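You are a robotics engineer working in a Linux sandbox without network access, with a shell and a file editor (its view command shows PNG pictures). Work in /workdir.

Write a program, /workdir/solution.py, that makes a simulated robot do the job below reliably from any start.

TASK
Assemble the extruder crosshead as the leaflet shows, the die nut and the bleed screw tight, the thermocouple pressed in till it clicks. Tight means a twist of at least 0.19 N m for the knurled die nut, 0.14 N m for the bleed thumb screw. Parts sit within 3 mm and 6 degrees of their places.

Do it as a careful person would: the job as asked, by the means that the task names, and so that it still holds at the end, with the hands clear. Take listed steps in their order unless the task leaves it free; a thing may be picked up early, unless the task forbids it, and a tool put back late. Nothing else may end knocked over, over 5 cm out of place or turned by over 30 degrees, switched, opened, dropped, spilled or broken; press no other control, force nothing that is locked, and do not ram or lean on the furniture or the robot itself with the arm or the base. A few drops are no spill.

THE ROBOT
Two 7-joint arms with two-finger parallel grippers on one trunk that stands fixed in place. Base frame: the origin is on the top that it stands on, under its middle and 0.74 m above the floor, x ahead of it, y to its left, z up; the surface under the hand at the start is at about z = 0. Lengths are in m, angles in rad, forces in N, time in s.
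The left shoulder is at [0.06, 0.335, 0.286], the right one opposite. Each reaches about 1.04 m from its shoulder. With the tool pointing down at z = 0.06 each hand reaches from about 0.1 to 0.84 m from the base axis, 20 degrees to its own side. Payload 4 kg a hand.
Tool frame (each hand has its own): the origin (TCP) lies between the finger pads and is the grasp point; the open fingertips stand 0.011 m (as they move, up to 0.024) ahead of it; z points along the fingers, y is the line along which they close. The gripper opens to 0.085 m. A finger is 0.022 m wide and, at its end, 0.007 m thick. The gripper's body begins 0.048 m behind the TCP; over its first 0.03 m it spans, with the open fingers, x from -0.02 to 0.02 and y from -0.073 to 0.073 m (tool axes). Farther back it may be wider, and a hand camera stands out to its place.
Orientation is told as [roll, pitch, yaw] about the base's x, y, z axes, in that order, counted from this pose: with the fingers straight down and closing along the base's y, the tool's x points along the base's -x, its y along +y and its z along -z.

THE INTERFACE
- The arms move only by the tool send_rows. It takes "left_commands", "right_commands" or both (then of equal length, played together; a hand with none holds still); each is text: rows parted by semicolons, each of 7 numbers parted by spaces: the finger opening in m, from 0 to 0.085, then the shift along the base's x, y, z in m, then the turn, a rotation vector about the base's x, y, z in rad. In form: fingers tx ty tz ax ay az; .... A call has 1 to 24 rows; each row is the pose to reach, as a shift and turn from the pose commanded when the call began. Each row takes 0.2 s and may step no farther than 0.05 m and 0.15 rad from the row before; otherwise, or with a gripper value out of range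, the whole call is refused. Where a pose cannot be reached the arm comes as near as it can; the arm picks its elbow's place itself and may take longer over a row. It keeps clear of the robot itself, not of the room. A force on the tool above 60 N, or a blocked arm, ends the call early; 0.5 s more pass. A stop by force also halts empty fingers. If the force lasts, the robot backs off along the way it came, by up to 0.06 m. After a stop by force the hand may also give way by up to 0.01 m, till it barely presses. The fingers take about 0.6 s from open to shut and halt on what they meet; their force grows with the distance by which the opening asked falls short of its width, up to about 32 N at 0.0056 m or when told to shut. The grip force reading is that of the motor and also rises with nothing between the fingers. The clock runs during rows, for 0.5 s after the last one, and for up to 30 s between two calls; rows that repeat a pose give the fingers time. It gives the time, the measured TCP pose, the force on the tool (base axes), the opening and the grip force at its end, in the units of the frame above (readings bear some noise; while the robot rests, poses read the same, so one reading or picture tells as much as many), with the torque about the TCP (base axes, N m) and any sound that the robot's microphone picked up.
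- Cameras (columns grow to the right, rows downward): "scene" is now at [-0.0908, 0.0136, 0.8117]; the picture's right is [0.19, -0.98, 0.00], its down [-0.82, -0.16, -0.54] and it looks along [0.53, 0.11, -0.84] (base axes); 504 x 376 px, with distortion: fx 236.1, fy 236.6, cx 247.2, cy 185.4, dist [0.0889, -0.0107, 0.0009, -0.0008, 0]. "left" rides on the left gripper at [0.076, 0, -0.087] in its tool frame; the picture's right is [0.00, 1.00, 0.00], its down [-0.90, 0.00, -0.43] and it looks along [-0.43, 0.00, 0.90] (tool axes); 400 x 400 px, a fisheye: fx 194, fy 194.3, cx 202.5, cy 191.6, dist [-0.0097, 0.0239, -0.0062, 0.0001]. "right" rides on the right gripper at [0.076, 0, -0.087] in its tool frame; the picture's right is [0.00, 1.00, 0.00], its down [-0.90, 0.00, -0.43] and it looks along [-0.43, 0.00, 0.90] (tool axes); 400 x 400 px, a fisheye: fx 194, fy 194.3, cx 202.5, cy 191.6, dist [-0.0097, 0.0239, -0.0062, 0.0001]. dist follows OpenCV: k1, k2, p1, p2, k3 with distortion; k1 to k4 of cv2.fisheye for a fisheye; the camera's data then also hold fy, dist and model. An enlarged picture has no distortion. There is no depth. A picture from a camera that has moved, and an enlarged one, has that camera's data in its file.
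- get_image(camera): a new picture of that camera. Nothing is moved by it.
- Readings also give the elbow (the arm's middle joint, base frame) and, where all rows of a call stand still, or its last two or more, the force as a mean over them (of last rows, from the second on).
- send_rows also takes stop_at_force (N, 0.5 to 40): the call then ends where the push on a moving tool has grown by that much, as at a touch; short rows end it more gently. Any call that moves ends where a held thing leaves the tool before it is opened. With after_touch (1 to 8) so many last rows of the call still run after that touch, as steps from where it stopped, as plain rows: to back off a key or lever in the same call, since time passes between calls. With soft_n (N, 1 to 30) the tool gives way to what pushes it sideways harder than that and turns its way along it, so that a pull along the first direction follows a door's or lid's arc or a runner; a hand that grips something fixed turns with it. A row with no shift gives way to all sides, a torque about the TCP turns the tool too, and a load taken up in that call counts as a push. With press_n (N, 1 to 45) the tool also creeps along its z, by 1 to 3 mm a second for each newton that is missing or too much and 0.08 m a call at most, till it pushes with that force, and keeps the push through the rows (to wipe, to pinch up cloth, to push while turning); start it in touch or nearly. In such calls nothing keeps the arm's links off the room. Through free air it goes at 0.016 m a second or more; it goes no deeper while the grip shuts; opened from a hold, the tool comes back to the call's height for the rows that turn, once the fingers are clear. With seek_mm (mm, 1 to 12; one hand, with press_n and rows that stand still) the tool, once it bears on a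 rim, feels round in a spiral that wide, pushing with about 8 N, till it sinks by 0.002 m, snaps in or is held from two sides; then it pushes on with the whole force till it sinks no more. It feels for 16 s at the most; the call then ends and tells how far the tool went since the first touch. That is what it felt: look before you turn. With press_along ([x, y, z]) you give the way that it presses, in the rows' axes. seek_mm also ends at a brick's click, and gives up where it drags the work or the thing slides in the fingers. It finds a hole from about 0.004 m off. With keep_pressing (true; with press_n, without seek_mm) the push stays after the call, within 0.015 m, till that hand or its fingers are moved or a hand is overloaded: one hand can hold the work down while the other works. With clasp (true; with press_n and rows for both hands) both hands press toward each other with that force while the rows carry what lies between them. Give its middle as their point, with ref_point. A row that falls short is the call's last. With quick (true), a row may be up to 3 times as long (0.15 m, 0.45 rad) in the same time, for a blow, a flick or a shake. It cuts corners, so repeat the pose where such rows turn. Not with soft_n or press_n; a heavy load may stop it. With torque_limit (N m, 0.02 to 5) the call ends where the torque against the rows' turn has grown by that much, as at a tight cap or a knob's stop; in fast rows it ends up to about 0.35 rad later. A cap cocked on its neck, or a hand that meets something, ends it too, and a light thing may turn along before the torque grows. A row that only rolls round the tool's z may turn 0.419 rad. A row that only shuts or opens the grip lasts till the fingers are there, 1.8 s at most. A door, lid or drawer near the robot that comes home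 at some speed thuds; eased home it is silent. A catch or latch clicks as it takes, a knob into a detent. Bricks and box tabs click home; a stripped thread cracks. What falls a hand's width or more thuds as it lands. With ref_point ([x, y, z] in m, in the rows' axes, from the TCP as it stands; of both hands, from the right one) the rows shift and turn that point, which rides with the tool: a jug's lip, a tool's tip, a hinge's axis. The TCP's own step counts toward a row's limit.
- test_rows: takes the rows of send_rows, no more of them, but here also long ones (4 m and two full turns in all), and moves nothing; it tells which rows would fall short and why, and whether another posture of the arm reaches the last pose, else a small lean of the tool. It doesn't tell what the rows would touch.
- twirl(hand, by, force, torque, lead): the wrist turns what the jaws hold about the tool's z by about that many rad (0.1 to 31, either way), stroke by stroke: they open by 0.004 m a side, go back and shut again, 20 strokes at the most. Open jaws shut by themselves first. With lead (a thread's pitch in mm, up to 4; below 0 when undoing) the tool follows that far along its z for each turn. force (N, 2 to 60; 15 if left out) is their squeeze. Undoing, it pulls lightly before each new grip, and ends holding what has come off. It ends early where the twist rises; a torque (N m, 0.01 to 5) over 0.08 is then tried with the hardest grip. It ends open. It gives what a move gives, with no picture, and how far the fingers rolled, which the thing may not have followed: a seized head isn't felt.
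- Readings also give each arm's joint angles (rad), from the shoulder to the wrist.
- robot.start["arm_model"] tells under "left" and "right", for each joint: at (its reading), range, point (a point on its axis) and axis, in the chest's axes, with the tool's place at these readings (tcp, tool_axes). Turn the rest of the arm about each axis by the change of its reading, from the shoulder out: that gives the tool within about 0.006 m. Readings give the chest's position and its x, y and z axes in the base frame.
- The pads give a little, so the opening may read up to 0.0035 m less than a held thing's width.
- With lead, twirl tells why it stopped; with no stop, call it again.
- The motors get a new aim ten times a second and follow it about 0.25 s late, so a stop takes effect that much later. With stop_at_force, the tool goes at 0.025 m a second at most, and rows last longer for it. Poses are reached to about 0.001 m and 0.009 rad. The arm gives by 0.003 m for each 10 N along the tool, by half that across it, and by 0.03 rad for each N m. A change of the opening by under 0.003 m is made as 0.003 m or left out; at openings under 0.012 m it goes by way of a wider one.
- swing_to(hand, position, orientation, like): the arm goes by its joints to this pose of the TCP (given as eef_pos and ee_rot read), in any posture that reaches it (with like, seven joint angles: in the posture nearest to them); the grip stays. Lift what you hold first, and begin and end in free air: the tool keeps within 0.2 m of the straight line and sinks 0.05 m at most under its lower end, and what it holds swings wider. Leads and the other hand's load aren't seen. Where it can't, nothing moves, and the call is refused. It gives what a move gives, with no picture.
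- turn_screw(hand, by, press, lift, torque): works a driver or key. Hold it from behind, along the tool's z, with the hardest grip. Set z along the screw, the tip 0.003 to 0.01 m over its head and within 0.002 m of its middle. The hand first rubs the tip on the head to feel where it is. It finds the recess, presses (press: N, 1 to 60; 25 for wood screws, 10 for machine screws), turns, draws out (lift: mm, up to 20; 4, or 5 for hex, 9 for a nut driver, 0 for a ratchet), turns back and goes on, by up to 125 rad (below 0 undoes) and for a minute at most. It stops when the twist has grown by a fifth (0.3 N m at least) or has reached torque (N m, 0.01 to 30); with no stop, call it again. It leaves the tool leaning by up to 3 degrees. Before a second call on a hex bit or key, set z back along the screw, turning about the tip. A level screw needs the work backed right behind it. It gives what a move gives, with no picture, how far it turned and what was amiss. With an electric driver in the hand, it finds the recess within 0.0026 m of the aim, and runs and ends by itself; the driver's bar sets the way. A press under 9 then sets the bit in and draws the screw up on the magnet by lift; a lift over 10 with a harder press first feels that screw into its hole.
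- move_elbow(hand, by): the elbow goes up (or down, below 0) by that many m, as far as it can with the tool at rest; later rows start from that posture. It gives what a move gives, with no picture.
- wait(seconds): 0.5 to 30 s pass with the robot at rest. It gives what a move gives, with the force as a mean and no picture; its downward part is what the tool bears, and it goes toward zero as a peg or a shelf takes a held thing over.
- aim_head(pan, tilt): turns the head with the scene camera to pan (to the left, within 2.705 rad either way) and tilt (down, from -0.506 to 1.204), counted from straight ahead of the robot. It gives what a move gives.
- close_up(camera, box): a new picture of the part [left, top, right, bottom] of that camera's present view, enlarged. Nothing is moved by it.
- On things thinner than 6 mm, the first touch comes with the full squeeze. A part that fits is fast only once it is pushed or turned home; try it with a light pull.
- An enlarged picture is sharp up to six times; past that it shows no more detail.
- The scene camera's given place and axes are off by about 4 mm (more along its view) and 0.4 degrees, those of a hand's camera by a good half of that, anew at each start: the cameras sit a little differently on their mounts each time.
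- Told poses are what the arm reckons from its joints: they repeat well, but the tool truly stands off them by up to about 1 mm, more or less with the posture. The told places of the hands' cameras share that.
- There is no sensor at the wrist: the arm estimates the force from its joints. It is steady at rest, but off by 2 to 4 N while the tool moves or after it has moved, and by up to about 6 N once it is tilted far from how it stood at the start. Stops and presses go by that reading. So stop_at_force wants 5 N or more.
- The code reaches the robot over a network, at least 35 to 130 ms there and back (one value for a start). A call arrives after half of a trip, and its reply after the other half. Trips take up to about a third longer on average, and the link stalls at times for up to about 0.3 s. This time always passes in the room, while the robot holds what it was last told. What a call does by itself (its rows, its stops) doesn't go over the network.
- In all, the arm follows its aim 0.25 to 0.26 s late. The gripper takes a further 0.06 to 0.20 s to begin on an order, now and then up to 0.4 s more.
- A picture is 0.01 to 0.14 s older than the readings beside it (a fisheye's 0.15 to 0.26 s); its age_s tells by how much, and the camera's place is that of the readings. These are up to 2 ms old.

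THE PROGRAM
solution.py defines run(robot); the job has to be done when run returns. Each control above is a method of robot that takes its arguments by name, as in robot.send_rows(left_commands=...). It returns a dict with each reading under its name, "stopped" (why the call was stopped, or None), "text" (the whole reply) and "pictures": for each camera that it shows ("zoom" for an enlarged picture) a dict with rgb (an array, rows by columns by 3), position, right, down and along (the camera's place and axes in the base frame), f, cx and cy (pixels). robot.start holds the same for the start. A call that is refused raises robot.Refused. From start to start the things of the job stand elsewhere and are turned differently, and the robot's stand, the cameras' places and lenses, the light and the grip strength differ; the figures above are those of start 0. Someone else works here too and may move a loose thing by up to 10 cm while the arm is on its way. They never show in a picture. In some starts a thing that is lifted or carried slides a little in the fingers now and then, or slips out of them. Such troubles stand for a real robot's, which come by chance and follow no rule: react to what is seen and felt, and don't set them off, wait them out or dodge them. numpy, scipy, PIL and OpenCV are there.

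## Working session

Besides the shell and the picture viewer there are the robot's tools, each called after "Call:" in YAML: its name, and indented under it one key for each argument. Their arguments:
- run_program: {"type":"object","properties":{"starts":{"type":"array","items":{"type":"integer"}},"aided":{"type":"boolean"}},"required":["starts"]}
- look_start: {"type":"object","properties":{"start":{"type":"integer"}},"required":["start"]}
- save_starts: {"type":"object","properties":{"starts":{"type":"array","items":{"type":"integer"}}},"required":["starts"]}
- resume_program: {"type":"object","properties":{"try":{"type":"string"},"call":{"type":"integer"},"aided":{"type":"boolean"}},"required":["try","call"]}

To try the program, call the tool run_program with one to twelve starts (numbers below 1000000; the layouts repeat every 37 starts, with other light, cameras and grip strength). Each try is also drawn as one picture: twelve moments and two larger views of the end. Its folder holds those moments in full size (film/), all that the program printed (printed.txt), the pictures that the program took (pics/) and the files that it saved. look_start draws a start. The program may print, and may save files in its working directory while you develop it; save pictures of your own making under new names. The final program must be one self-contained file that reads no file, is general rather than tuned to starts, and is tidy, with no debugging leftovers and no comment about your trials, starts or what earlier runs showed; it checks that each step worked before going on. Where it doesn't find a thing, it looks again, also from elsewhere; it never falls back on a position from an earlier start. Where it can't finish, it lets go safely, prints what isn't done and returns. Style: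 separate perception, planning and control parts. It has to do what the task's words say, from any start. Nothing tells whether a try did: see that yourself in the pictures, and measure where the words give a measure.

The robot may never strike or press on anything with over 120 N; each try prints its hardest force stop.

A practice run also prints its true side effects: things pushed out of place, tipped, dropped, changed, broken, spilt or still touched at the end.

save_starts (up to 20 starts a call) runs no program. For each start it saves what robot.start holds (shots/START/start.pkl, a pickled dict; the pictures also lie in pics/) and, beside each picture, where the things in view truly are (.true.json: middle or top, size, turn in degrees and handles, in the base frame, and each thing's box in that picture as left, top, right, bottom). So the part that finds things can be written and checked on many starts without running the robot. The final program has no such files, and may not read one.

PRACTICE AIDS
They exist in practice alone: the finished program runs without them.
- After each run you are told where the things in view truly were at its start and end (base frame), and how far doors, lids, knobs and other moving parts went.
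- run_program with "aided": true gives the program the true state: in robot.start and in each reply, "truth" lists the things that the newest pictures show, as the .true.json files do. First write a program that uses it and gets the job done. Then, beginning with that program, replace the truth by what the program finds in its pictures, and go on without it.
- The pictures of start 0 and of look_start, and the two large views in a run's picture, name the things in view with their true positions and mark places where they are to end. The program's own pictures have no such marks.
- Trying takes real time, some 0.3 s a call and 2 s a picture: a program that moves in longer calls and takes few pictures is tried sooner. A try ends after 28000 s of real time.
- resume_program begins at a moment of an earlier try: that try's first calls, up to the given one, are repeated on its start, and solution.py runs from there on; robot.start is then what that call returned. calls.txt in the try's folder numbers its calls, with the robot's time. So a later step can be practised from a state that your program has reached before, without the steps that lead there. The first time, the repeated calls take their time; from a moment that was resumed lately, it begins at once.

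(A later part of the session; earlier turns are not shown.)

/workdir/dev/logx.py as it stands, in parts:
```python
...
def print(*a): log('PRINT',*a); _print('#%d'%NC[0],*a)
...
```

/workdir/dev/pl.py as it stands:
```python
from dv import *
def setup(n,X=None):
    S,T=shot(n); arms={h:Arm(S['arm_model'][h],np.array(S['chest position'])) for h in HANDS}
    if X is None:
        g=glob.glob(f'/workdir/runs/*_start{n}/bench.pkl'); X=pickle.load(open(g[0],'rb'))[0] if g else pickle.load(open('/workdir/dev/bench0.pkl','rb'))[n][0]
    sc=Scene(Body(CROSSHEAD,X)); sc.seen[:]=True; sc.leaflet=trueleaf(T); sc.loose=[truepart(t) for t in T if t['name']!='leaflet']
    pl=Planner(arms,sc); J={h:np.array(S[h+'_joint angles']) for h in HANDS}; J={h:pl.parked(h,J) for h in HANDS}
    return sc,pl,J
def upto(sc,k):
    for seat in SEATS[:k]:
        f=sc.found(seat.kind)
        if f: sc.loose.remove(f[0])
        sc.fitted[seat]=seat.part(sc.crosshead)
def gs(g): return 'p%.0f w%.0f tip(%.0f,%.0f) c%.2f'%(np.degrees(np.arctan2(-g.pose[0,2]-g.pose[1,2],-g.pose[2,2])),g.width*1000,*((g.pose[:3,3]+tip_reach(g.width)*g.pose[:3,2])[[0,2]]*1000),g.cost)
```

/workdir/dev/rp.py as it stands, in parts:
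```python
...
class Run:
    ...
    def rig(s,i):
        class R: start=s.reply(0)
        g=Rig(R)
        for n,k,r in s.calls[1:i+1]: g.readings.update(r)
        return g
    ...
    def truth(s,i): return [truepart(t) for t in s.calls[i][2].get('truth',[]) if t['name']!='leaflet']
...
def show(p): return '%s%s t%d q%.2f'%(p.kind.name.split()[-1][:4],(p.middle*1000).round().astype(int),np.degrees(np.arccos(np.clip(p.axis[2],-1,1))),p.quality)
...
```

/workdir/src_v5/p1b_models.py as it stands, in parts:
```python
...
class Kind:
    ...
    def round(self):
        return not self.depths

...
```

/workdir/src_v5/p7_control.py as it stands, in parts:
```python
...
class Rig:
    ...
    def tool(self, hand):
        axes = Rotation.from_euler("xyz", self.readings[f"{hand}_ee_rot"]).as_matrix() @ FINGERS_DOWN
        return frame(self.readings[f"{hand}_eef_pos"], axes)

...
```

```bash
cd /workdir; d=runs/014_start36; grep -n "=====\|PRINT" $d/log.txt | cut -c1-160 | head -40; awk '/===== flow/{f=1} f{print; n++} n>62{exit}' $d/log.txt | cut -c1-200
```

```text
69:===== cartridge heater #50 cpu 27s mem 150MB
103:===== cartridge heater #70 cpu 44s mem 168MB
136:===== cartridge heater #89 cpu 51s mem 172MB
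169:===== cartridge heater #108 cpu 62s mem 175MB
202:===== screen slide #127 cpu 65s mem 175MB
237:PRINT Fitting the screen slide: the screen slide does not go in.
278:===== thermocouple #171 cpu 80s mem 186MB
298:PRINT Fitting the thermocouple: the left arm has no clear way.
359:===== bleed screw #226 cpu 99s mem 186MB
519:===== flow cartridge #316 cpu 109s mem 186MB
636:PRINT Fitting the flow cartridge: the right hand was stopped: stopped in row 3 (right hand): the arm was blocked (hand on something outside); the commanded 
737:PRINT Fitting the flow cartridge: the flow cartridge lies otherwise than it seemed from afar.
821:PRINT Fitting the flow cartridge: the flow cartridge keeps shifting in the fingers.
866:PRINT Fitting the flow cartridge: the flow cartridge is not where it was a moment ago.
888:PRINT Fitting the flow cartridge: the flow cartridge is not where it was a moment ago.
910:PRINT Fitting the flow cartridge: the flow cartridge is not where it was a moment ago.
932:PRINT Fitting the flow cartridge: the flow cartridge is not where it was a moment ago.
954:PRINT Fitting the flow cartridge: the flow cartridge is not where it was a moment ago.
976:PRINT Fitting the flow cartridge: the flow cartridge is not where it was a moment ago.
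998:PRINT Fitting the flow cartridge: the flow cartridge is not where it was a moment ago.
1020:PRINT Fitting the flow cartridge: the flow cartridge is not where it was a moment ago.
1042:PRINT Fitting the flow cartridge: the flow cartridge is not where it was a moment ago.
1064:PRINT Fitting the flow cartridge: the flow cartridge is not where it was a moment ago.
1086:PRINT Fitting the flow cartridge: the flow cartridge is not where it was a moment ago.
1108:PRINT Fitting the flow cartridge: the flow cartridge is not where it was a moment ago.
1109:PRINT Stopped: the flow cartridge could not be fitted. Not done: flow cartridge, guide tip, die cup, extrusion die, thrust ring, die nut.
===== flow cartridge #316 cpu 109s mem 186MB
  #317 737.8 swing_to l  [560.3 160.4 455.7] w38.9 F [ 1.2 -1.5 -0.4] q [ 0.01 -0.    0.02  0.   -0.01 -0.    0.01]
  #318 741.2 swing_to l  [309.7 538.8 610.1] w38.9 F [-0.8 -0.8  1. ] q [ 0.01  0.    0.01 -0.    0.    0.    0.  ]
  #319 aim_head {'pan': -0.4976077399744191, 'tilt': 1.1414886415080363}
  #320 wait {'seconds': 0.5}
  #321 get_image {'camera': 'scene'}
  #322 close_up {'camera': 'scene', 'box': [191, 155, 320, 252]}
    update 6.5s - ['die[ 111 -284   10] t103 q0.48'] + []
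  #323 close_up {'camera': 'scene', 'box': [218, 101, 330, 184]}
    update 1.7s - [] + []
  #324 close_up {'camera': 'scene', 'box': [109, 177, 236, 271]}
    update 2.5s - [] + []
  #325 close_up {'camera': 'scene', 'box': [104, 138, 220, 224]}
    update 0.2s - [] + []
  #326 close_up {'camera': 'scene', 'box': [279, 168, 401, 259]}
    update 0.8s - [] + []
  #327 close_up {'camera': 'scene', 'box': [196, 213, 333, 316]}
    update 0.2s - [] + []
  #328 close_up {'camera': 'scene', 'box': [279, 70, 374, 140]}
    update 0.1s - [] + []
  #329 close_up {'camera': 'scene', 'box': [89, 240, 218, 336]}
    update 0.2s - [] + []
  #330 close_up {'camera': 'scene', 'box': [37, 183, 148, 266]}
    update 0.2s - [] + []
  #331 close_up {'camera': 'scene', 'box': [216, 59, 311, 129]}
    update 0.1s - [] + []
  #332 close_up {'camera': 'scene', 'box': [33, 235, 150, 322]}
    update 0.3s - [] + []
  #333 close_up {'camera': 'scene', 'box': [361, 142, 462, 218]}
    update 0.1s - [] + []
  #334 close_up {'camera': 'scene', 'box': [40, 132, 140, 206]}
    update 0.1s - [] + []
  #335 close_up {'camera': 'scene', 'box': [48, 285, 170, 376]}
    update 0.2s - [] + []
  #336 close_up {'camera': 'scene', 'box': [273, 36, 357, 99]}
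    update 0.1s - [] + []
  #337 close_up {'camera': 'scene', 'box': [62, 102, 157, 173]}
    update 0.1s - [] + []
  #338 764.8 swing_to r  [ 134.5 -513.   219.9] w85.3 F [0.2 3.2 1.1] q [-0.04 -0.06 -0.09  0.    0.04  0.   -0.08]
  #339 766.2 send_rows r  [ 135.7 -513.4  221.2] w85.3 F [0.6 1.9 0.7] q [ 0.59 -0.33  1.75  2.14  0.13  1.24  2.47]
  #340 close_up {'camera': 'right', 'box': [86, 76, 316, 306]}
    update 0.6s - [] + []
  #341 769.1 swing_to r  [ 126.8 -668.5  214. ] w85.3 F [0.4 1.4 0.5] q [ 0.   -0.01  0.   -0.    0.    0.01 -0.  ]
  #342 770.5 send_rows r  [ 126.6 -668.2  214.1] w85.3 F [0.3 1.3 0.2] q [ 0.72 -0.57  1.68  1.99  0.62  1.17  2.45]
  #343 close_up {'camera': 'right', 'box': [87, 75, 317, 305]}
    update 0.4s - [] + []
  #344 774.6 swing_to r  [ 291.7 -123.   214.1] w85.3 F [-0.4  1.7  0.3] q [-0.04 -0.03 -0.07  0.    0.03 -0.01 -0.05]
  #345 776.0 send_rows r  [ 292.7 -123.8  214. ] w85.3 F [0.  1.5 0. ] q [ 1.72  0.22  1.2   2.08 -0.25  1.    2.4 ]
  #346 close_up {'camera': 'right', 'box': [87, 75, 317, 305]}
    update 0.8s - [] + []
  #347 782.7 swing_to r  [282.1 116.5 517.9] w85.3 F [0.2 2.1 1.4] q [-0.13  0.01 -0.13 -0.   -0.   -0.   -0.  ]
  #348 785.2 swing_to r  [184.7  67.5 899.8] w85.3 F [1.2 3.2 0.4] q [-0.04  0.01 -0.01  0.   -0.03 -0.01  0.01]
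  #349 787.7 swing_to r  [ -12.7 -191.   909.1] w85.3 F [2.6 3.6 0.1] q [-0.02 -0.    0.01  0.01 -0.03 -0.01  0.01]
  #350 790.0 swing_to r  [-319.8 -132.2  626.4] w85.3 F [ 0.5  3.5 -0.9] q [-0.13  0.   -0.14  0.    0.   -0.01 -0.  ]
  #351 792.6 swing_to r  [-148.6   49.2  193.9] w85.3 F [-1.1 -0.1  0.1] q [-0.06 -0.01 -0.09 -0.    0.05  0.   -0.05]
  #352 794.0 send_rows r  [-149.2   49.2  195.3] w85.3 F [-1.1 -0.9  0.5] q [ 2.63  0.5   0.57  1.69 -0.02  1.08  1.39]
  #353 close_up {'camera': 'right', 'box': [88, 76, 317, 305]}
    update 0.6s - [] + []
  #354 801.5 swing_to l  [530.3 724.3 595.6] w38.9 F [-2.1 -2.   1.6] q [ 0.02  0.    0.05 -0.01 -0.04  0.01  0.01]
  #355 805.3 swing_to r  [-450.5  -47.   551. ] w85.3 F [2.4 4.5 0.9] q [-0.06  0.   -0.06 -0.    0.01 -0.   -0.01]
  #356 807.6 swing_to r  [-384.5 -232.2  924.4] w85.3 F [ 0.3  2.8 -0.9] q [-0.06  0.   -0.03 -0.01 -0.03  0.01  0.01]
  #357 811.7 swing_to r  [158.9 -49.3 997. ] w85.3 F [ 1.8  2.6 -0.4] q [-0.44  0.13  0.28  0.01 -0.84  0.04  0.38]
  #358 814.7 swing_to r  [407.6 -16.7 793.1] w85.3 F [1.3 4.3 1.9] q [-0.09  0.02 -0.04  0.   -0.06  0.01  0.03]
```

```bash
cd /workdir; d=runs/014_start36; sed -n '612,870p' $d/log.txt | grep -v "close_up {'camera': 'scene\|update 0.[0-9]s - \[\] + \[\]\|aim_head\|wait \|get_image" | cut -c1-170 | sed 's/F \[[^]]*\]//'
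```

```text
  #383 890.4 swing_to r  [ 383.4 -555.3  392. ] w85.3  q [ 0.01  0.    0.02  0.   -0.01  0.    0.01]
  #384 892.9 swing_to r  [ 197.3 -453.6  168.7] w85.3  q [ 0.01  0.01  0.02 -0.   -0.01  0.    0.02]
  #385 894.3 send_rows r  [ 197.3 -453.6  168.6] w42.3  q [ 0.29  0.92  0.92  1.96 -0.06  1.46 -2.37]
  #386 close_up {'camera': 'right', 'box': [87, 149, 317, 379]}
    measure 0.1s cart[ 182 -455   34] t179 q1.93 [-1.3 -0.9  0. ]/[ 0.  0. -0.] sup 0.70
  #387 896.8 send_rows r  [ 198.5 -454.4  169.2] w42.3  q [ 0.3   0.91  0.93  1.96 -0.06  1.45 -2.37]
  #388 898.4 send_rows r  [ 198.4 -454.5  113.6] w42.3  q [ 0.26  1.03  0.86  1.96 -0.15  1.35 -2.37]
  #389 close_up {'camera': 'right', 'box': [147, 196, 257, 306]}
    measure 0.2s cart[ 183 -454   33] t179 q1.93 [-1.   0.4  0.5]/[ 0.1  0.1 -0.1] sup 0.74
  #390 901.1 send_rows r {'stop_at_force': 10} [ 199.8 -454.5   68.4] w42.3  q [ 0.23  1.14  0.81  1.93 -0.22  1.3  -2.37]
  #391 902.3 send_rows r  [ 199.7 -454.2   68.3] w29.9  q [ 0.23  1.14  0.81  1.94 -0.22  1.29 -2.37]
  #392 904.5 send_rows r  [ 199.8 -454.4  168.5] w29.6  q [ 0.29  0.92  0.93  1.95 -0.07  1.46 -2.37]
  #393 close_up {'camera': 'right', 'box': [95, 120, 308, 333]}
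    measure_held 0.1s [-0.2 -0.   0.1]/[0.1 0.  0.1] sup 0.78
  #394 907.2 swing_to r  [ 178.2 -717.1  484.2] w29.6  q [-0.    0.01  0.01 -0.   -0.01  0.    0.01]
  #394 swing_to right REFUSED swing_to was refused: it found no way there; nothing moved [ 0.09  0.68  1.59  1.32  0.21  1.55 -2.47] [-0.42  0.8   0.    1.38 -0.18  1.46 
  #395 912.7 send_rows r  [ 413.2 -571.7  156.1] w29.3  q [-0.26  0.78  0.46  1.36 -0.12  1.48 -0.81]
  #396 918.1 send_rows r  [ 450.9 -482.6  133.8] w29.3  q [ 0.4   1.16  1.12  1.31 -0.32  1.61 -2.88]
  #397 920.0 send_rows r  [ 436.4 -475.8  134.5] w29.3  q [ 0.43  1.22  1.21  1.32 -0.38  1.67 -2.98]
      | the right wrist leant on something, up to 57 N
      | hardest press of base, trunk or arm so far: 48 N
      | stops so far: 1
      | stopped in row 3 (right hand): the arm was blocked (hand on something outside); the commanded pose is now the measured one
PRINT Fitting the flow cartridge: the right hand was stopped: stopped in row 3 (right hand): the arm was blocked (hand on something outside); the commanded pose is now th
  #398 927.3 swing_to r  [ 488.8 -470.4  408.6] w28.7  q [ 0.01  0.    0.02 -0.   -0.    0.   -0.  ]
      | hardest press of base, trunk or arm so far: 48 N
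      | stops so far: 1
  #399 930.5 swing_to r  [ 413.1 -446.6  131.2] w28.7  q [ 0.01  0.    0.02  0.   -0.01  0.01  0.02]
      | hardest press of base, trunk or arm so far: 48 N
      | stops so far: 1
  #400 931.9 send_rows r  [ 413.3 -446.3  132.6] w28.7  q [-0.63  0.42  0.15  2.19 -0.92  0.76 -0.84]
      | hardest press of base, trunk or arm so far: 48 N
      | stops so far: 1
  #401 close_up {'camera': 'right', 'box': [95, 121, 308, 333]}
    measure_held 0.2s [-0.5 -0.1 -0.3]/[-0.  0. -0.] sup 0.34
  #402 933.4 send_rows r  [ 413.7 -447.5   71.9] w28.7  q [-0.7   0.58  0.07  2.23 -1.12  0.64 -0.57]
      | hardest press of base, trunk or arm so far: 48 N
      | stops so far: 1
  #403 935.2 send_rows r {'stop_at_force': 6} [ 413.5 -446.9   49.2] w28.7  q [-0.72  0.65  0.04  2.24 -1.19  0.6  -0.47]
      | hardest press of base, trunk or arm so far: 48 N
      | stops so far: 1
      | stopped in row 2 (right hand): the force on the tool changed by as much as was asked; the commanded pose now lies on the row's line, as far along as the tool got
  #404 936.5 send_rows r  [ 414.1 -446.6   49.7] w38.9  q [-0.72  0.65  0.04  2.24 -1.19  0.6  -0.47]
      | hardest press of base, trunk or arm so far: 48 N
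      | stops so far: 1
  #405 938.5 send_rows r  [ 413.6 -446.6  131.5] w38.9  q [-0.64  0.43  0.16  2.18 -0.92  0.78 -0.82]
      | hardest press of base, trunk or arm so far: 48 N
      | stops so far: 1
    leg 2.7s cart[ 438 -422   15] t90 q1.00 right pitch 90 w30 lvl 48 lean 0 cost 1.4 to cart[ 438 -422   15] t90 q0.00
  #406 945.8 swing_to r  [ 448.2 -412.3  130.9] w38.9  q [-0.01  0.   -0.01 -0.    0.    0.   -0.  ]
      | hardest press of base, trunk or arm so far: 48 N
      | stops so far: 1
  #407 947.2 send_rows r  [ 448.3 -411.3  130. ] w41.5  q [-0.22  0.44 -0.01  1.94  0.01  0.76 -2.15]
      | hardest press of base, trunk or arm so far: 48 N
      | stops so far: 1
  #408 close_up {'camera': 'right', 'box': [68, 28, 335, 295]}
    measure 0.1s cart[ 438 -421   15] t90 q1.00 [-0.1  1.   0.5]/[ 0.1  0.2 -0. ] sup 0.43
  #409 949.4 send_rows r  [ 448.3 -411.4  130.5] w41.5  q [-0.22  0.44 -0.01  1.93  0.    0.77 -2.15]
      | hardest press of base, trunk or arm so far: 48 N
      | stops so far: 1
  #410 951.0 send_rows r  [ 447.6 -410.8   75.2] w41.5  q [-0.21  0.55  0.    2.   -0.    0.59 -2.15]
      | hardest press of base, trunk or arm so far: 48 N
      | stops so far: 1
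  #411 close_up {'camera': 'right', 'box': [134, 114, 268, 248]}
    measure 0.2s cart[ 438 -420   15] t90 q1.00 [-0.3  0.1  0.5]/[-0.1  0.5 -0. ] sup 0.42
  #412 953.6 send_rows r {'stop_at_force': 10} [ 448.5 -409.8   30.7] w41.5  q [-0.19  0.65  0.    2.01  0.02  0.49 -2.18]
      | hardest press of base, trunk or arm so far: 48 N
      | stops so far: 1
  #413 955.0 send_rows r  [ 449.  -410.1   30.7] w29.3  q [-0.19  0.65  0.01  2.01  0.02  0.48 -2.18]
      | hardest press of base, trunk or arm so far: 48 N
      | stops so far: 1
  #414 957.2 send_rows r  [ 448.7 -410.3  130.3] w29.3  q [-0.21  0.45 -0.01  1.92  0.03  0.78 -2.18]
      | hardest press of base, trunk or arm so far: 48 N
      | stops so far: 1
  #415 close_up {'camera': 'right', 'box': [71, 53, 331, 313]}
    measure_held 0.2s [0.6 0.1 0.5]/[-0. -0. -0.] sup 0.47
  #416 961.6 swing_to r  [ 427.8 -411.3  131.5] w28.7  q [ 0.04 -0.02  0.06 -0.   -0.05 -0.01  0.05]
      | hardest press of base, trunk or arm so far: 48 N
      | stops so far: 1
  #417 963.0 send_rows r  [ 428.3 -411.5  130.5] w28.7  q [-0.74  0.51 -0.71  1.99  0.46  0.8  -1.02]
      | hardest press of base, trunk or arm so far: 48 N
      | stops so far: 1
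  #418 close_up {'camera': 'right', 'box': [71, 52, 331, 311]}
    measure_held 0.1s [6.2 0.4 1.3]/[-0. -0. -0.] sup 0.64
  #419 964.4 send_rows r  [ 423.2 -406.6   71.7] w28.7  q [-0.65  0.61 -0.61  2.07  0.59  0.63 -1.16]
      | hardest press of base, trunk or arm so far: 48 N
      | stops so far: 1
  #420 967.0 send_rows r {'stop_at_force': 6} [ 423.8 -406.8   31.4] w28.7  q [-0.56  0.69 -0.5   2.09  0.67  0.52 -1.23]
      | hardest press of base, trunk or arm so far: 48 N
      | stops so far: 1
      | stopped in row 3 (right hand): the force on the tool changed by as much as was asked; the commanded pose now lies on the row's line, as far along as the tool got
  #421 968.2 send_rows r  [ 424.2 -406.9   31.6] w38.3  q [-0.56  0.69 -0.5   2.09  0.67  0.52 -1.23]
      | hardest press of base, trunk or arm so far: 48 N
      | stops so far: 1
  #422 970.4 send_rows r  [ 424.3 -407.5  130.7] w38.3  q [-0.73  0.51 -0.72  1.99  0.46  0.82 -1.04]
      | hardest press of base, trunk or arm so far: 48 N
      | stops so far: 1
    leg 0.3s cart[ 438 -422   15] t90 q1.00 left pitch 60 w30 lvl 68 lean 30 cost 4.9 to seat
  #423 977.1 swing_to r  [ 265.6 -755.5  614.2] w38.3  q [ 0.   -0.   -0.01  0.    0.01 -0.    0.  ]
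      | hardest press of base, trunk or arm so far: 48 N
      | stops so far: 1
  #424 980.1 swing_to l  [362.8 575.3 774.9] w85.3  q [-0.02  0.   -0.02  0.    0.   -0.    0.  ]
      | hardest press of base, trunk or arm so far: 48 N
      | stops so far: 1
  #425 983.3 swing_to l  [530.4 354.3 704.5] w85.3  q [-0.08  0.01 -0.06  0.   -0.02  0.    0.01]
      | hardest press of base, trunk or arm so far: 48 N
      | stops so far: 1
  #425 swing_to left REFUSED swing_to was refused: it found no way there; nothing moved [ 0.53 -0.07  0.62  0.98 -0.11  1.34  0.14] [ 1.04  0.45  0.55  0.77 -0.07  0.68 -
  #426 988.8 send_rows l  [ 650.  -132.8  704.3] w85.3  q [ 0.99  0.43  0.45  0.77  0.04  0.72 -0.31]
      | hardest press of base, trunk or arm so far: 48 N
      | stops so far: 1
  #427 989.6 send_rows l  [ 647.  -150.6  701.8] w85.3  q [ 1.    0.44  0.45  0.77  0.05  0.68 -0.34]
      | hardest press of base, trunk or arm so far: 48 N
      | stops so far: 1
  #428 991.9 swing_to l  [ 405.7 -389.5  127.8] w85.3  q [-0.   -0.   -0.01  0.    0.02 -0.   -0.01]
      | hardest press of base, trunk or arm so far: 48 N
      | stops so far: 1
  #429 993.2 send_rows l  [ 406.1 -389.9  128.8] w41.5  q [ 1.34  1.04  0.38  0.9  -0.16  0.75 -0.34]
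      | hardest press of base, trunk or arm so far: 48 N
      | stops so far: 1
  #430 close_up {'camera': 'left', 'box': [74, 56, 333, 315]}
    update 0.7s - ['cart[ 438 -422   15] t90 q1.00'] + ['cart[ 437 -422   15] t90 q2.27']
    measure 0.1s cart[ 437 -422   15] t90 q2.27 [-0.1 -0.8 -0.4]/[-1.2  0.2 -0. ] sup 0.71
PRINT Fitting the flow cartridge: the flow cartridge lies otherwise than it seemed from afar.
    leg 0.2s cart[ 437 -422   15] t90 q2.27 right pitch 60 w30 lvl 68 lean 30 cost 5.3 to seat
  #431 997.8 swing_to l  [433.9 -53.4 788.1] w41.5  q [ 0.02  0.    0.04 -0.01 -0.03  0.    0.01]
      | hardest press of base, trunk or arm so far: 48 N
      | stops so far: 1
  #432 1001.2 swing_to l  [446.9 568.9 820.5] w41.5  q [ 0.14  0.01  0.17 -0.01 -0.03  0.01  0.01]
      | hardest press of base, trunk or arm so far: 48 N
      | stops so far: 1
  #433 1003.7 swing_to l  [530.5 724.8 594.7] w41.5  q [ 0.01  0.01  0.03 -0.01 -0.02  0.01  0.01]
      | hardest press of base, trunk or arm so far: 48 N
      | stops so far: 1
  #434 1006.4 swing_to r  [ 480.7 -555.1  487.3] w38.3  q [ 0.03  0.    0.04  0.   -0.01 -0.    0.01]
      | hardest press of base, trunk or arm so far: 48 N
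      | stops so far: 1
  #435 1009.1 swing_to r  [ 468.6 -454.2  128. ] w38.3  q [ 0.    0.    0.01  0.   -0.    0.    0.01]
      | hardest press of base, trunk or arm so far: 48 N
      | stops so far: 1
  #436 1010.5 send_rows r  [ 470.  -453.8  128.9] w42.3  q [-0.42  0.83  0.01  1.33 -0.18  1.48 -0.29]
      | hardest press of base, trunk or arm so far: 48 N
      | stops so far: 1
  #437 close_up {'camera': 'right', 'box': [70, 25, 334, 289]}
    measure 0.1s cart[ 439 -424   15] t90 q2.27 [-0.   0.5  3.5]/[0.2 0.2 0. ] sup 0.85
  #438 1012.7 send_rows r  [ 471.  -456.4  127.1] w42.3  q [-0.42  0.83  0.01  1.33 -0.18  1.49 -0.3 ]
      | hardest press of base, trunk or arm so far: 48 N
      | stops so far: 1
  #439 1014.3 send_rows r  [ 472.5 -456.1   73.5] w42.3  q [-0.42  0.91  0.01  1.36 -0.19  1.38 -0.27]
      | hardest press of base, trunk or arm so far: 48 N
      | stops so far: 1
  #440 close_up {'camera': 'right', 'box': [143, 139, 261, 258]}
    measure 0.1s cart[ 439 -423   14] t89 q2.27 [ 1.1  0.4 -0.8]/[ 0.3 -0.7  0. ] sup 0.93
  #441 1017.0 send_rows r {'stop_at_force': 10} [ 470.5 -455.7   27.4] w42.3  q [-0.42  0.98  0.01  1.39 -0.2   1.27 -0.25]
      | hardest press of base, trunk or arm so far: 48 N
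      | stops so far: 1
  #442 1018.4 send_rows r  [ 470.9 -455.5   27.5] w28.7  q [-0.42  0.98  0.01  1.39 -0.2   1.27 -0.25]
      | hardest press of base, trunk or arm so far: 48 N
      | stops so far: 1
  #443 1020.6 send_rows r  [ 470.7 -455.8  128. ] w28.7  q [-0.42  0.82  0.02  1.34 -0.19  1.47 -0.29]
      | hardest press of base, trunk or arm so far: 48 N
      | stops so far: 1
  #444 close_up {'camera': 'right', 'box': [119, 167, 284, 332]}
    measure_held 0.2s [-0.3 -0.1 -0.2]/[0.  0.1 0. ] sup 0.36
  #445 1030.4 swing_to r  [ 411.6 -182.8  548.8] w28.7  q [ 0.05  0.01  0.03 -0.    0.02  0.01 -0.02]
      | hardest press of base, trunk or arm so far: 48 N
      | stops so far: 1
  #446 1033.7 swing_to r  [ 211.9 -216.1  191.9] w28.7  q [-0.03  0.01 -0.05 -0.    0.02 -0.01 -0.03]
      | hardest press of base, trunk or arm so far: 48 N
      | stops so far: 1
  #447 1035.1 send_rows r  [ 210.7 -216.9  192.4] w28.7  q [-0.46  0.7  -0.55  2.05 -0.25  1.35  2.62]
      | hardest press of base, trunk or arm so far: 48 N
      | stops so far: 1
  #448 close_up {'camera': 'right', 'box': [119, 168, 284, 333]}
    measure_held 0.2s [-13.9  -0.6 -11.8]/[-0.   0.   0.1] sup 0.54
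    measure_crosshead 0.0s [ 1.5 -0.5 -0.4]/[-0.  -0.   0.1]
    lower 0.2s flow cartridge None
  #449 1037.0 send_rows r  [ 210.4 -216.9  191.7] w28.7  q [-0.46  0.71 -0.55  2.05 -0.25  1.35  2.62]
      | hardest press of base, trunk or arm so far: 48 N
      | stops so far: 1
  #450 1038.5 send_rows r  [ 197.4 -207.1  197.7] w28.7  q [-0.44  0.68 -0.57  2.09 -0.27  1.33  2.61]
      | hardest press of base, trunk or arm so far: 48 N
      | stops so far: 1
  #451 close_up {'camera': 'right', 'box': [119, 188, 283, 351]}
    measure_held 0.1s [ 0.1 -0.1  0.1]/[-0. -0. -0.] sup 0.33
    measure_crosshead 0.1s [ 1.1 -0.2 -0.3]/[ 0. -0.  0.]
  #452 1040.7 send_rows r {'stop_at_force': 8} [ 196.3 -207.9  174.9] w28.7  q [-0.42  0.72 -0.53  2.11 -0.26  1.27  2.64]
      | hardest press of base, trunk or arm so far: 48 N
      | stops so far: 1
  #453 close_up {'camera': 'right', 'box': [119, 188, 283, 351]}
    measure_held 0.2s [-15.8   0.4  -5.4]/[0.1 0.  0. ] sup 0.77
    measure_crosshead 0.2s [ 1.4 -0.1 -0.4]/[ 0. -0.  0.]
    lower 0.6s flow cartridge None
  #454 1042.8 send_rows r  [ 196.9 -208.2  197.6] w28.7  q [-0.43  0.67 -0.55  2.1  -0.27  1.34  2.63]
      | hardest press of base, trunk or arm so far: 48 N
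      | stops so far: 1
  #455 1044.2 send_rows r  [ 185.6 -200.8  209.6] w28.7  q [-0.43  0.63 -0.57  2.12 -0.3   1.34  2.62]
      | hardest press of base, trunk or arm so far: 48 N
      | stops so far: 1
  #456 close_up {'camera': 'right', 'box': [124, 206, 280, 362]}
    measure_held 0.1s [-14.2   0.   -4.8]/[0. 0. 0.] sup 0.91
    measure_crosshead 0.1s [ 0.6 -0.1 -0.1]/[ 0. -0.  0.]
    lower 0.2s flow cartridge None
  #457 1046.1 send_rows r  [ 185.6 -200.5  208.8] w28.7  q [-0.43  0.63 -0.57  2.12 -0.3   1.34  2.62]
      | hardest press of base, trunk or arm so far: 48 N
      | stops so far: 1
PRINT Fitting the flow cartridge: the flow cartridge keeps shifting in the fingers.
  #458 1048.4 swing_to r  [ 402.9 -347.9  334.4] w28.7  q [ 0.01 -0.    0.01 -0.    0.    0.01 -0.  ]
      | hardest press of base, trunk or arm so far: 48 N
      | stops so far: 1
  #459 1050.0 swing_to r  [ 438.4 -394.1  207.1] w28.7  q [-0.01  0.   -0.01 -0.    0.01 -0.   -0.01]
      | hardest press of base, trunk or arm so far: 48 N
      | stops so far: 1
  #460 1051.4 send_rows r  [ 438.4 -393.9  207.3] w28.7  q [-1.    0.82 -0.47  1.62 -0.5   1.44  2.38]
      | hardest press of base, trunk or arm so far: 48 N
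      | stops so far: 1
  #461 close_up {'camera': 'right', 'box': [127, 221, 276, 370]}
    measure_held 0.1s [0. 0. 0.]/[ 0. -0.  0.] sup 0.00
  #462 1052.8 send_rows r  [ 438.7 -393.7  145.8] w28.7  q [-0.99  0.93 -0.45  1.65 -0.47  1.32  2.45]
      | hardest press of base, trunk or arm so far: 48 N
      | stops so far: 1
  #463 1055.3 send_rows r {'stop_at_force': 6} [ 439.1 -394.2   99. ] w28.7  q [-0.98  1.03 -0.43  1.64 -0.45  1.26  2.49]
      | hardest press of base, trunk or arm so far: 48 N
      | stops so far: 1
  #464 1056.5 send_rows r  [ 438.8 -394.6   99.3] w38.9  q [-0.98  1.03 -0.43  1.64 -0.44  1.26  2.49]
      | hardest press of base, trunk or arm so far: 48 N
      | stops so far: 1
  #465 1058.7 send_rows r  [ 438.4 -394.3  206.5] w38.9  q [-1.02  0.83 -0.49  1.62 -0.48  1.43  2.36]
      | hardest press of base, trunk or arm so far: 48 N
      | stops so far: 1
    leg 1.2s cart[ 439 -422   34] t0 q1.00 right pitch 15 w30 lvl 61 lean 15 cost 3.2 to seat
  #466 1062.6 swing_to r  [ 440.2 -425.7  183.8] w38.9  q [ 0.   -0.    0.01  0.   -0.   -0.    0.01]
      | hardest press of base, trunk or arm so far: 48 N
      | stops so far: 1
  #467 1064.0 send_rows r  [ 440.8 -425.   184.8] w41.5  q [-0.78  0.55 -0.6   1.68  0.12  1.17  2.26]
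      | hardest press of base, trunk or arm so far: 48 N
      | stops so far: 1
  #468 close_up {'camera': 'right', 'box': [90, 79, 312, 301]}
    measure 0.1s cart[ 439 -423   34] t0 q1.00 [ 0.3 -0.8  0. ]/[0. 0. 0.] sup 0.19
  #469 1065.9 send_rows r  [ 440.6 -425.7  183.5] w41.5  q [-0.78  0.56 -0.6   1.68  0.12  1.18  2.26]
      | hardest press of base, trunk or arm so far: 48 N
      | stops so far: 1
  #470 1067.5 send_rows r  [ 440.8 -425.8  128.6] w41.5  q [-0.75  0.64 -0.57  1.75  0.17  1.03  2.24]
      | hardest press of base, trunk or arm so far: 48 N
      | stops so far: 1
  #471 close_up {'camera': 'right', 'box': [148, 146, 255, 252]}
    measure 0.1s cart[ 438 -422   34] t0 q1.00 [-0.4 -0.   0. ]/[0. 0. 0.] sup 0.06
  #472 1069.6 send_rows r  [ 440.6 -425.7  183.9] w41.5  q [-0.78  0.55 -0.61  1.68  0.12  1.17  2.25]
      | hardest press of base, trunk or arm so far: 48 N
      | stops so far: 1
PRINT Fitting the flow cartridge: the flow cartridge is not where it was a moment ago.
    leg 0.6s cart[ 439 -422   34] t0 q1.00 right pitch 15 w30 lvl 61 lean 15 cost 3.0 to seat
  #473 1072.1 swing_to r  [ 441.5 -424.4  184.4] w41.5  q [-0.01 -0.   -0.01  0.    0.   -0.    0.  ]
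      | hardest press of base, trunk or arm so far: 48 N
      | stops so far: 1
```

```bash
cd /workdir/dev; export OMP_NUM_THREADS=1 OPENBLAS_NUM_THREADS=1; python3 rp.py 014_start36 386 389 444 448 451 453 456 461 468 471 411 415; python3 -c "
from rp import *
r=Run('014_start36')
for i in (0,386,389,444,448,451,453,456,461,468,471): print(i,[show(p) for p in r.truth(i) if 'flow' in p.kind.name], (r.rig(i).tool('right')[:3,3]*1000).round())
print([ (k,v) for k,v in r.calls[394][1].items()], r.calls[395][1])
"; sed -n '612,625p' ../runs/014_start36/log.txt | grep REFUSED
```

```text
0 ['cart[ 182 -453   34] t0 q0.00'] [ 459. -293.  300.]
386 ['cart[ 182 -453   34] t0 q0.00'] [ 197. -454.  169.]
389 ['cart[ 182 -453   34] t0 q0.00'] [ 198. -454.  114.]
444 ['cart[ 446 -430   90] t38 q0.00'] [ 471. -456.  128.]
448 ['cart[ 176 -197  158] t52 q0.00'] [ 211. -217.  192.]
451 ['cart[ 165 -188  160] t46 q0.00'] [ 197. -207.  198.]
453 ['cart[ 164 -189  138] t46 q0.00'] [ 196. -208.  175.]
456 ['cart[ 154 -183  171] t43 q0.00'] [ 186. -201.  210.]
461 ['cart[ 438 -359  168] t41 q0.00'] [ 438. -394.  207.]
468 ['cart[ 438 -384   15] t90 q0.00'] [ 441. -425.  185.]
471 ['cart[ 438 -384   15] t90 q0.00'] [ 441. -426.  129.]
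[('hand', 'right'), ('position', [0.17903151243625764, -0.7170181971426288, 0.48344802503374545]), ('orientation', [-0.8993289410814196, 0.31356376683542164, -0.9169547992455751]), ('like', [0.08898595621199196, 0.6789017850365778, 1.5792004790645193, 1.322843957050098, 0.22280719245546832, 1.5506651897376265, -2.4879824660741785])] {'right_commands': '0.00000 0.01164 -0.00222 -0.01598 0.08267 0.01560 0.06815; 0.00000 0.02327 -0.00444 -0.03197 0.16534 0.03121 0.13630; 0.00000 0.03491 -0.00666 -0.04795 0.24802 0.04681 0.20445; 0.00000 0.04655 -0.00888 -0.06394 0.33069 0.06242 0.27260; 0.00000 0.05743 -0.00758 -0.08009 0.41114 0.07451 0.34311; 0.00000 0.06831 -0.00628 -0.09624 0.49159 0.08660 0.41362; 0.00000 0.07919 -0.00499 -0.11239 0.57205 0.09869 0.48413; 0.00000 0.09007 -0.00369 -0.12855 0.65250 0.11078 0.55464; 0.00000 0.10024 0.00113 -0.14401 0.72944 0.11904 0.62890; 0.00000 0.11040 0.00595 -0.15948 0.80638 0.12730 0.70315; 0.00000 0.12056 0.01077 -0.17494 0.88331 0.13556 0.77741; 0.00000 0.13072 0.01560 -0.19040 0.96025 0.14382 0.85167; 0.00000 0.14012 0.02372 -0.20434 1.03185 0.14771 0.93087; 0.00000 0.14951 0.03184 -0.21829 1.10345 0.15160 1.01006; 0.00000 0.15890 0.03996 -0.23223 1.17505 0.15548 1.08926; 0.00000 0.16829 0.04808 -0.24617 1.24665 0.15937 1.16846; 0.00000 0.17688 0.05912 -0.25780 1.31038 0.15847 1.25397; 0.00000 0.18547 0.07015 -0.26943 1.37411 0.15758 1.33948; 0.00000 0.19406 0.08119 -0.28107 1.43784 0.15669 1.42499; 0.00000 0.20265 0.09222 -0.29270 1.50157 0.15580 1.51050; 0.00000 0.21041 0.10563 -0.30134 1.55387 0.14991 1.60384; 0.00000 0.21817 0.11904 -0.30998 1.60617 0.14402 1.69718; 0.00000 0.22592 0.13245 -0.31862 1.65847 0.13813 1.79052; 0.00000 0.23368 0.14585 -0.32726 1.71076 0.13224 1.88386'}
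```

View /workdir/pics/m.png

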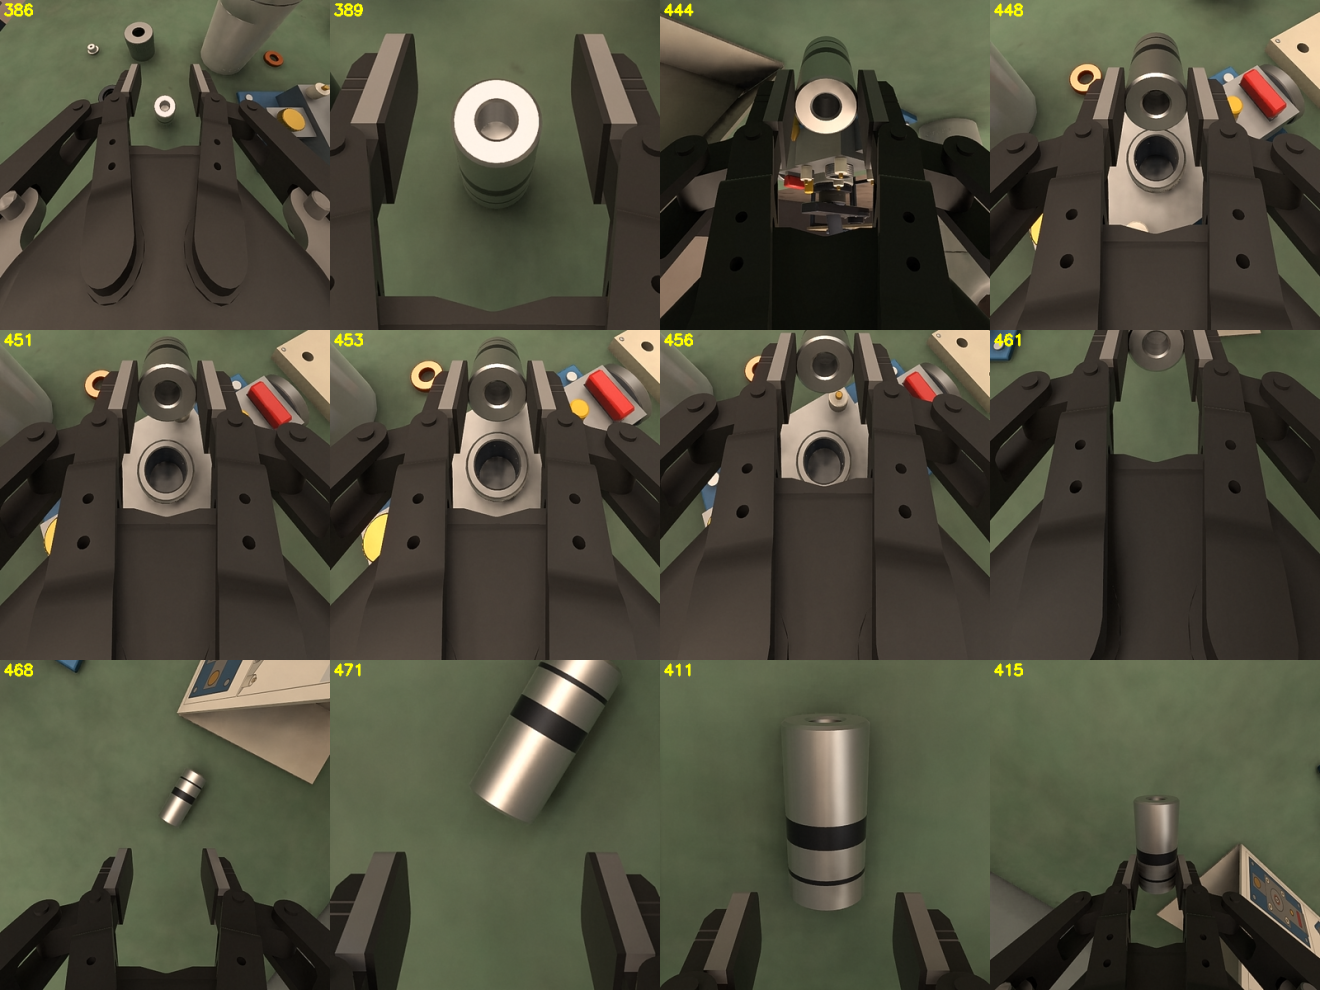

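```bash
cd /workdir; d=runs/014_start28; grep -n "=====\|PRINT" $d/log.txt | cut -c1-140 | head -14; awk '/===== thermo/{f=1} f{print; n++} n>100{exit}' $d/log.txt | grep -v "close_up {'camera': 'scene\|update 0.[0-9]s - \[\] + \[\]\|aim_head\|wait \|get_image\|so far" | cut -c1-210 | sed 's/F \[[^]]*\]//' | head -64
```

```text
67:===== cartridge heater #50 cpu 31s mem 153MB
101:===== cartridge heater #70 cpu 34s mem 163MB
137:===== cartridge heater #92 cpu 36s mem 171MB
149:PRINT Fitting the cartridge heater: the cartridge heater is not where it was a moment ago.
184:===== cartridge heater #120 cpu 45s mem 179MB
217:===== screen slide #139 cpu 48s mem 179MB
250:===== thermocouple #158 cpu 51s mem 180MB
274:PRINT Fitting the thermocouple: the left hand fell short of its aim.
307:PRINT Fitting the thermocouple: the left hand fell short of its aim.
345:PRINT Fitting the thermocouple: the left hand fell short of its aim.
377:PRINT Fitting the thermocouple: the left hand fell short of its aim.
470:PRINT Fitting the thermocouple: the left arm has no clear way.
477:PRINT Fitting the thermocouple: the left arm has no clear way.
478:PRINT Fitting the thermocouple: the left arm has no clear way.
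===== thermocouple #158 cpu 51s mem 180MB
    leg 0.3s ther[322 104   8] t92 q1.70 left pitch 45 w14 lvl 33 lean 48 cost 5.6 to seat
  #159 296.4 swing_to r  [ 470.6 -210.1  381.3] w48.3  q [ 0.02 -0.    0.03  0.   -0.   -0.    0.01]
  #160 300.2 swing_to r  [ 309.6 -538.9  609.8] w48.3  q [ 0.  0.  0.  0. -0. -0.  0.]
  #161 303.9 swing_to l  [329.3 127.4 126.7] w25.2  q [-0.01  0.   -0.02  0.01 -0.   -0.01  0.  ]
  #162 305.3 send_rows l  [330.6 127.1 126.9] w25.2  q [-0.02  0.61  0.04  2.2  -0.99  1.01 -0.36]
  #163 close_up {'camera': 'left', 'box': [68, 0, 334, 267]}
    measure 0.1s ther[323 105   8] t93 q1.70 [-0.1 -0.6  1.4]/[-0.3  0.2 -0. ] sup 0.79
  #164 307.6 send_rows l  [330.7 128.2 126.9] w25.2  q [-0.03  0.61  0.03  2.21 -0.99  1.   -0.35]
  #165 309.2 send_rows l  [330.1 128.7  71.6] w25.2  q [-0.05  0.77  0.01  2.22 -1.08  0.91 -0.19]
  #166 close_up {'camera': 'left', 'box': [146, 107, 258, 220]}
    measure 0.1s ther[323 105   8] t93 q1.70 [-0.3 -0.5 -0.2]/[-0.3  0.6 -0. ] sup 0.77
  #167 311.9 send_rows l {'stop_at_force': 10} [331.1 128.2  27.1] w25.2  q [-0.08  0.91 -0.02  2.21 -1.18  0.85 -0.04]
  #168 313.1 send_rows l  [331.1 128.2  26.9] w14.1  q [-0.08  0.91 -0.02  2.21 -1.18  0.85 -0.04]
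  #169 315.3 send_rows l  [331.1 128.1 127.3] w14.1  q [-0.05  0.61  0.02  2.21 -1.    1.01 -0.34]
  #170 close_up {'camera': 'left', 'box': [116, 136, 285, 306]}
    measure_held 0.1s [-0.1 -0.1 -0.1]/[-0.  0. -0.] sup 0.62
  #170 swing_to left REFUSED swing_to was refused: it found no way there; nothing moved [-0.05  0.61  0.02  2.21 -1.    1.01 -0.34] [ 0.41  0.8  -0.48  1.64 -0.24  1.32  2.41]
  #171 321.1 send_rows l  [241.4  37.7 146.5] w14.1  q [ 0.07  0.82 -0.61  1.82 -0.31  1.14  1.32]
  #172 326.5 send_rows l  [230.7  27.  148.2] w14.1  q [ 0.08  0.62 -0.24  2.35 -1.2   0.88 -0.07]
  #173 332.0 send_rows l  [226.6  21.  148. ] w14.1  q [ 1.44  1.15  1.56  1.93 -1.1   2.05 -3.06]
      | left hand out of reach, approached as far as the arm can: row 23 (row 23: joint 6, 7 at its end (1 is at the shoulder); short by 0.001 m and 0.105 rad)
  #174 333.6 send_rows l  [220.9   8.8 149.5] w14.1  q [ 1.65  1.    1.51  1.89 -1.    1.77 -2.88]
PRINT Fitting the thermocouple: the left hand fell short of its aim.
  #174 swing_to left REFUSED swing_to was refused: it found no way there; nothing moved [ 1.65  1.    1.51  1.89 -1.    1.77 -2.88] [-0.21 -0.28 -0.09  2.   -0.76  1.55 -1.41]
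  #175 339.0 send_rows l  [250.3 134.2 415.3] w14.1  q [ 0.96 -0.43  0.61  2.02 -0.47  1.24 -1.86]
  #176 344.6 swing_to l  [319.7 175.3 126.9] w14.1  q [ 0.01 -0.    0.01  0.   -0.    0.    0.  ]
  #177 346.0 send_rows l  [319.7 175.2 127.1] w14.1  q [-0.27  0.55  0.02  2.43 -1.16  0.9  -0.19]
  #178 close_up {'camera': 'left', 'box': [116, 137, 285, 306]}
    measure_held 0.1s [-0.   0.2 -0. ]/[0. 0. 0.] sup 0.62
  #179 347.4 send_rows l  [319.3 175.9  66.4] w14.1  q [-0.3   0.78 -0.01  2.44 -1.34  0.82  0.09]
  #180 350.0 send_rows l {'stop_at_force': 6} [319.5 175.   26.1] w13.5  q [-0.3   0.92 -0.02  2.43 -1.48  0.78  0.28]
      | stopped in row 3 (left hand): the force on the tool changed by as much as was asked; the commanded pose now lies on the row's line, as far along as the tool got
  #181 351.2 send_rows l  [319.3 174.9  26.1] w22.5  q [-0.3   0.92 -0.02  2.43 -1.48  0.78  0.28]
  #182 353.4 send_rows l  [319.4 175.1 127.2] w22.5  q [-0.27  0.55  0.02  2.43 -1.16  0.9  -0.19]
    leg 0.2s ther[320 150   8] t92 q1.00 left pitch 45 w14 lvl 33 lean 48 cost 5.4 to seat
  #183 355.1 send_rows l  [319.4 175.1 127.1] w26.4  q [-0.27  0.55  0.02  2.43 -1.16  0.9  -0.19]
  #184 close_up {'camera': 'left', 'box': [68, 0, 335, 267]}
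    measure 0.1s ther[319 151   8] t93 q1.00 [-0.1  0.6  1.1]/[0.7 0.2 0. ] sup 0.75
  #185 357.5 send_rows l  [319.5 175.2 127.1] w26.4  q [-0.27  0.55  0.02  2.42 -1.14  0.91 -0.2 ]
  #186 359.1 send_rows l  [319.4 176.8  72.1] w26.4  q [-0.3   0.75 -0.01  2.44 -1.31  0.82  0.06]
  #187 close_up {'camera': 'left', 'box': [145, 107, 257, 219]}
    measure 0.1s ther[320 150   8] t94 q1.00 [-0.6 -0.6 -1.1]/[-0.3  1.  -0. ] sup 0.86
  #188 361.8 send_rows l {'stop_at_force': 10} [320.3 175.1  26.5] w26.4  q [-0.31  0.93 -0.02  2.41 -1.44  0.79  0.26]
  #189 363.0 send_rows l  [320.3 175.1  26.5] w13.5  q [-0.32  0.94 -0.02  2.41 -1.44  0.8   0.26]
  #190 365.2 send_rows l  [320.2 175.1 127.4] w13.5  q [-0.29  0.57  0.01  2.42 -1.15  0.92 -0.18]
  #191 close_up {'camera': 'left', 'box': [116, 136, 285, 306]}
    measure_held 0.1s [-0.   0.3  0. ]/[0. 0. 0.] sup 0.68
  #191 swing_to left REFUSED swing_to was refused: it found no way there; nothing moved [-0.29  0.57  0.01  2.42 -1.15  0.92 -0.18] [ 0.41  0.8  -0.48  1.64 -0.24  1.32  2.41]
  #192 370.9 send_rows l  [249.8  59.3 148.1] w13.5  q [-0.06  0.78 -0.56  1.94 -0.45  1.07  1.2 ]
  #193 377.0 send_rows l  [243.4  49.9 149.2] w13.5  q [-0.63  1.01 -1.21  2.53 -1.8   0.03  0.28]
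      | left hand out of reach, approached as far as the arm can: row 21 (row 21: joint 4 at its end (1 is at the shoulder); short by 0.002 m and 0.122 rad)
  #194 378.4 send_rows l  [244.5  49.3 149.3] w13.5  q [-0.62  0.99 -1.22  2.53 -2.18  0.02  0.57]
      | left hand out of reach, approached as far as the arm can: row 1 (row 1: joint 4 at its end (1 is at the shoulder); short by 0.002 m and 0.07 rad)
  #195 380.6 send_rows l  [233.6  21.9 149.5] w13.5  q [-0.41  1.32 -1.63  2.2  -2.21 -0.78  1.17]
PRINT Fitting the thermocouple: the left hand fell short of its aim.
  #196 383.7 swing_to l  [533.4 -95.9 615.6] w13.5  q [-0.02 -0.03  0.04 -0.   -0.08  0.05  0.04]
  #196 swing_to left REFUSED swing_to was refused: it found no way there; nothing moved [-0.45  0.65 -1.8   1.5  -1.92 -0.52  1.08] [-0.25 -0.33 -0.34  1.51 -1.04  0.47 -0.04]
  #197 388.2 send_rows l  [489.6 117.8 815.7] w13.5  q [-1.3   0.48 -2.49  1.51 -1.7  -0.7   1.3 ]
  #198 390.3 swing_to l  [336.1 -90.  659.4] w13.5  q [ 0.02  0.01  0.   -0.01 -0.01 -0.02  0.02]
  #198 swing_to left REFUSED swing_to was refused: it found no way there; nothing moved [-0.82  0.54 -2.34  1.83 -1.65 -0.51  1.12] [-0.56  0.54 -1.16  2.13 -1.4   0.2   0.46]
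  #199 395.6 send_rows l  [456.2  -3.7 286.8] w13.5  q [-0.64  0.9  -1.57  2.14 -1.58 -0.29  0.76]
  #200 398.1 swing_to l  [505.4 -57.3 699.9] w13.5  q [ 0.    0.   -0.    0.   -0.   -0.    0.01]
  #201 403.8 swing_to l  [484.5 130.9 409.3] w13.5  q [-0.04  0.   -0.04 -0.    0.   -0.    0.  ]
```

```bash
cd /workdir; d=runs/014_start49; awk '/===== flow/{f=1} f{print; n++} n>100{exit}' $d/log.txt | grep  "close_up\|update\|measure\|leg\|PRINT" | cut -c1-190 | head -24; cd dev;  export OMP_NUM_THREADS=1 OPENBLAS_NUM_THREADS=1; python3 rp.py 014_start49 387 390
```

```text
    leg 6.5s cart[ 133 -336   34] t180 q0.98 left pitch 135 w30 lvl 18 lean 45 cost 3.6 to cart[269  31  15] t90 q0.00
  #387 close_up {'camera': 'left', 'box': [73, 23, 330, 280]}
    update 12.3s - [] + ['die[ 155 -357    9] t0 q2.04', 'cart[ 219 -505   34] t0 q0.72']
    measure 0.1s cart[ 133 -337   34] t179 q0.98 [-0.1 -0.7 -0. ]/[-0.  0.  0.] sup 0.18
  #390 close_up {'camera': 'left', 'box': [138, 109, 264, 234]}
    measure 0.1s cart[ 134 -336   34] t179 q0.98 [-1.   0.5  0. ]/[ 0. -0.  0.] sup 0.13
PRINT Fitting the flow cartridge: the flow cartridge is not where it was a moment ago.
    leg 5.4s cart[ 133 -336   34] t180 q0.98 right pitch 135 w30 lvl 15 lean 45 cost 4.2 to cart[269  31  15] t90 q0.00
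  #398 close_up {'camera': 'right', 'box': [85, 69, 322, 306]}
    update 8.8s - [] + []
    measure 0.1s cart[ 125 -329   34] t179 q0.98 [ 8.8  7.7 -0. ]/[ 0. -0.  0.] sup 0.22
  #401 close_up {'camera': 'right', 'box': [147, 148, 261, 262]}
    measure 0.1s cart[ 125 -328   34] t179 q0.98 [8.3 8.  0. ]/[-0. -0. -0.] sup 0.02
PRINT Fitting the flow cartridge: the flow cartridge is not where it was a moment ago.
    leg 5.2s cart[ 133 -336   34] t180 q0.98 right pitch 135 w30 lvl 15 lean 45 cost 6.3 to cart[309 231  15] t90 q0.00
  #405 close_up {'camera': 'right', 'box': [76, 20, 330, 274]}
    update 10.3s - [] + []
    measure 0.1s cart[ 136 -335   34] t179 q0.98 [-2.6  1.4  0. ]/[0. 0. 0.] sup 0.12
  #408 close_up {'camera': 'right', 'box': [142, 104, 266, 228]}
    measure 0.1s cart[ 133 -336   34] t179 q0.98 [ 0.6  0.4 -0. ]/[ 0.  0. -0.] sup 0.03
PRINT Fitting the flow cartridge: the flow cartridge is not where it was a moment ago.
    leg 4.8s cart[ 133 -336   34] t180 q0.98 right pitch 135 w30 lvl 15 lean 45 cost 7.0 to cart[269  31  15] t90 q0.00
  #412 close_up {'camera': 'right', 'box': [84, 68, 322, 306]}
    update 8.8s - [] + []
```

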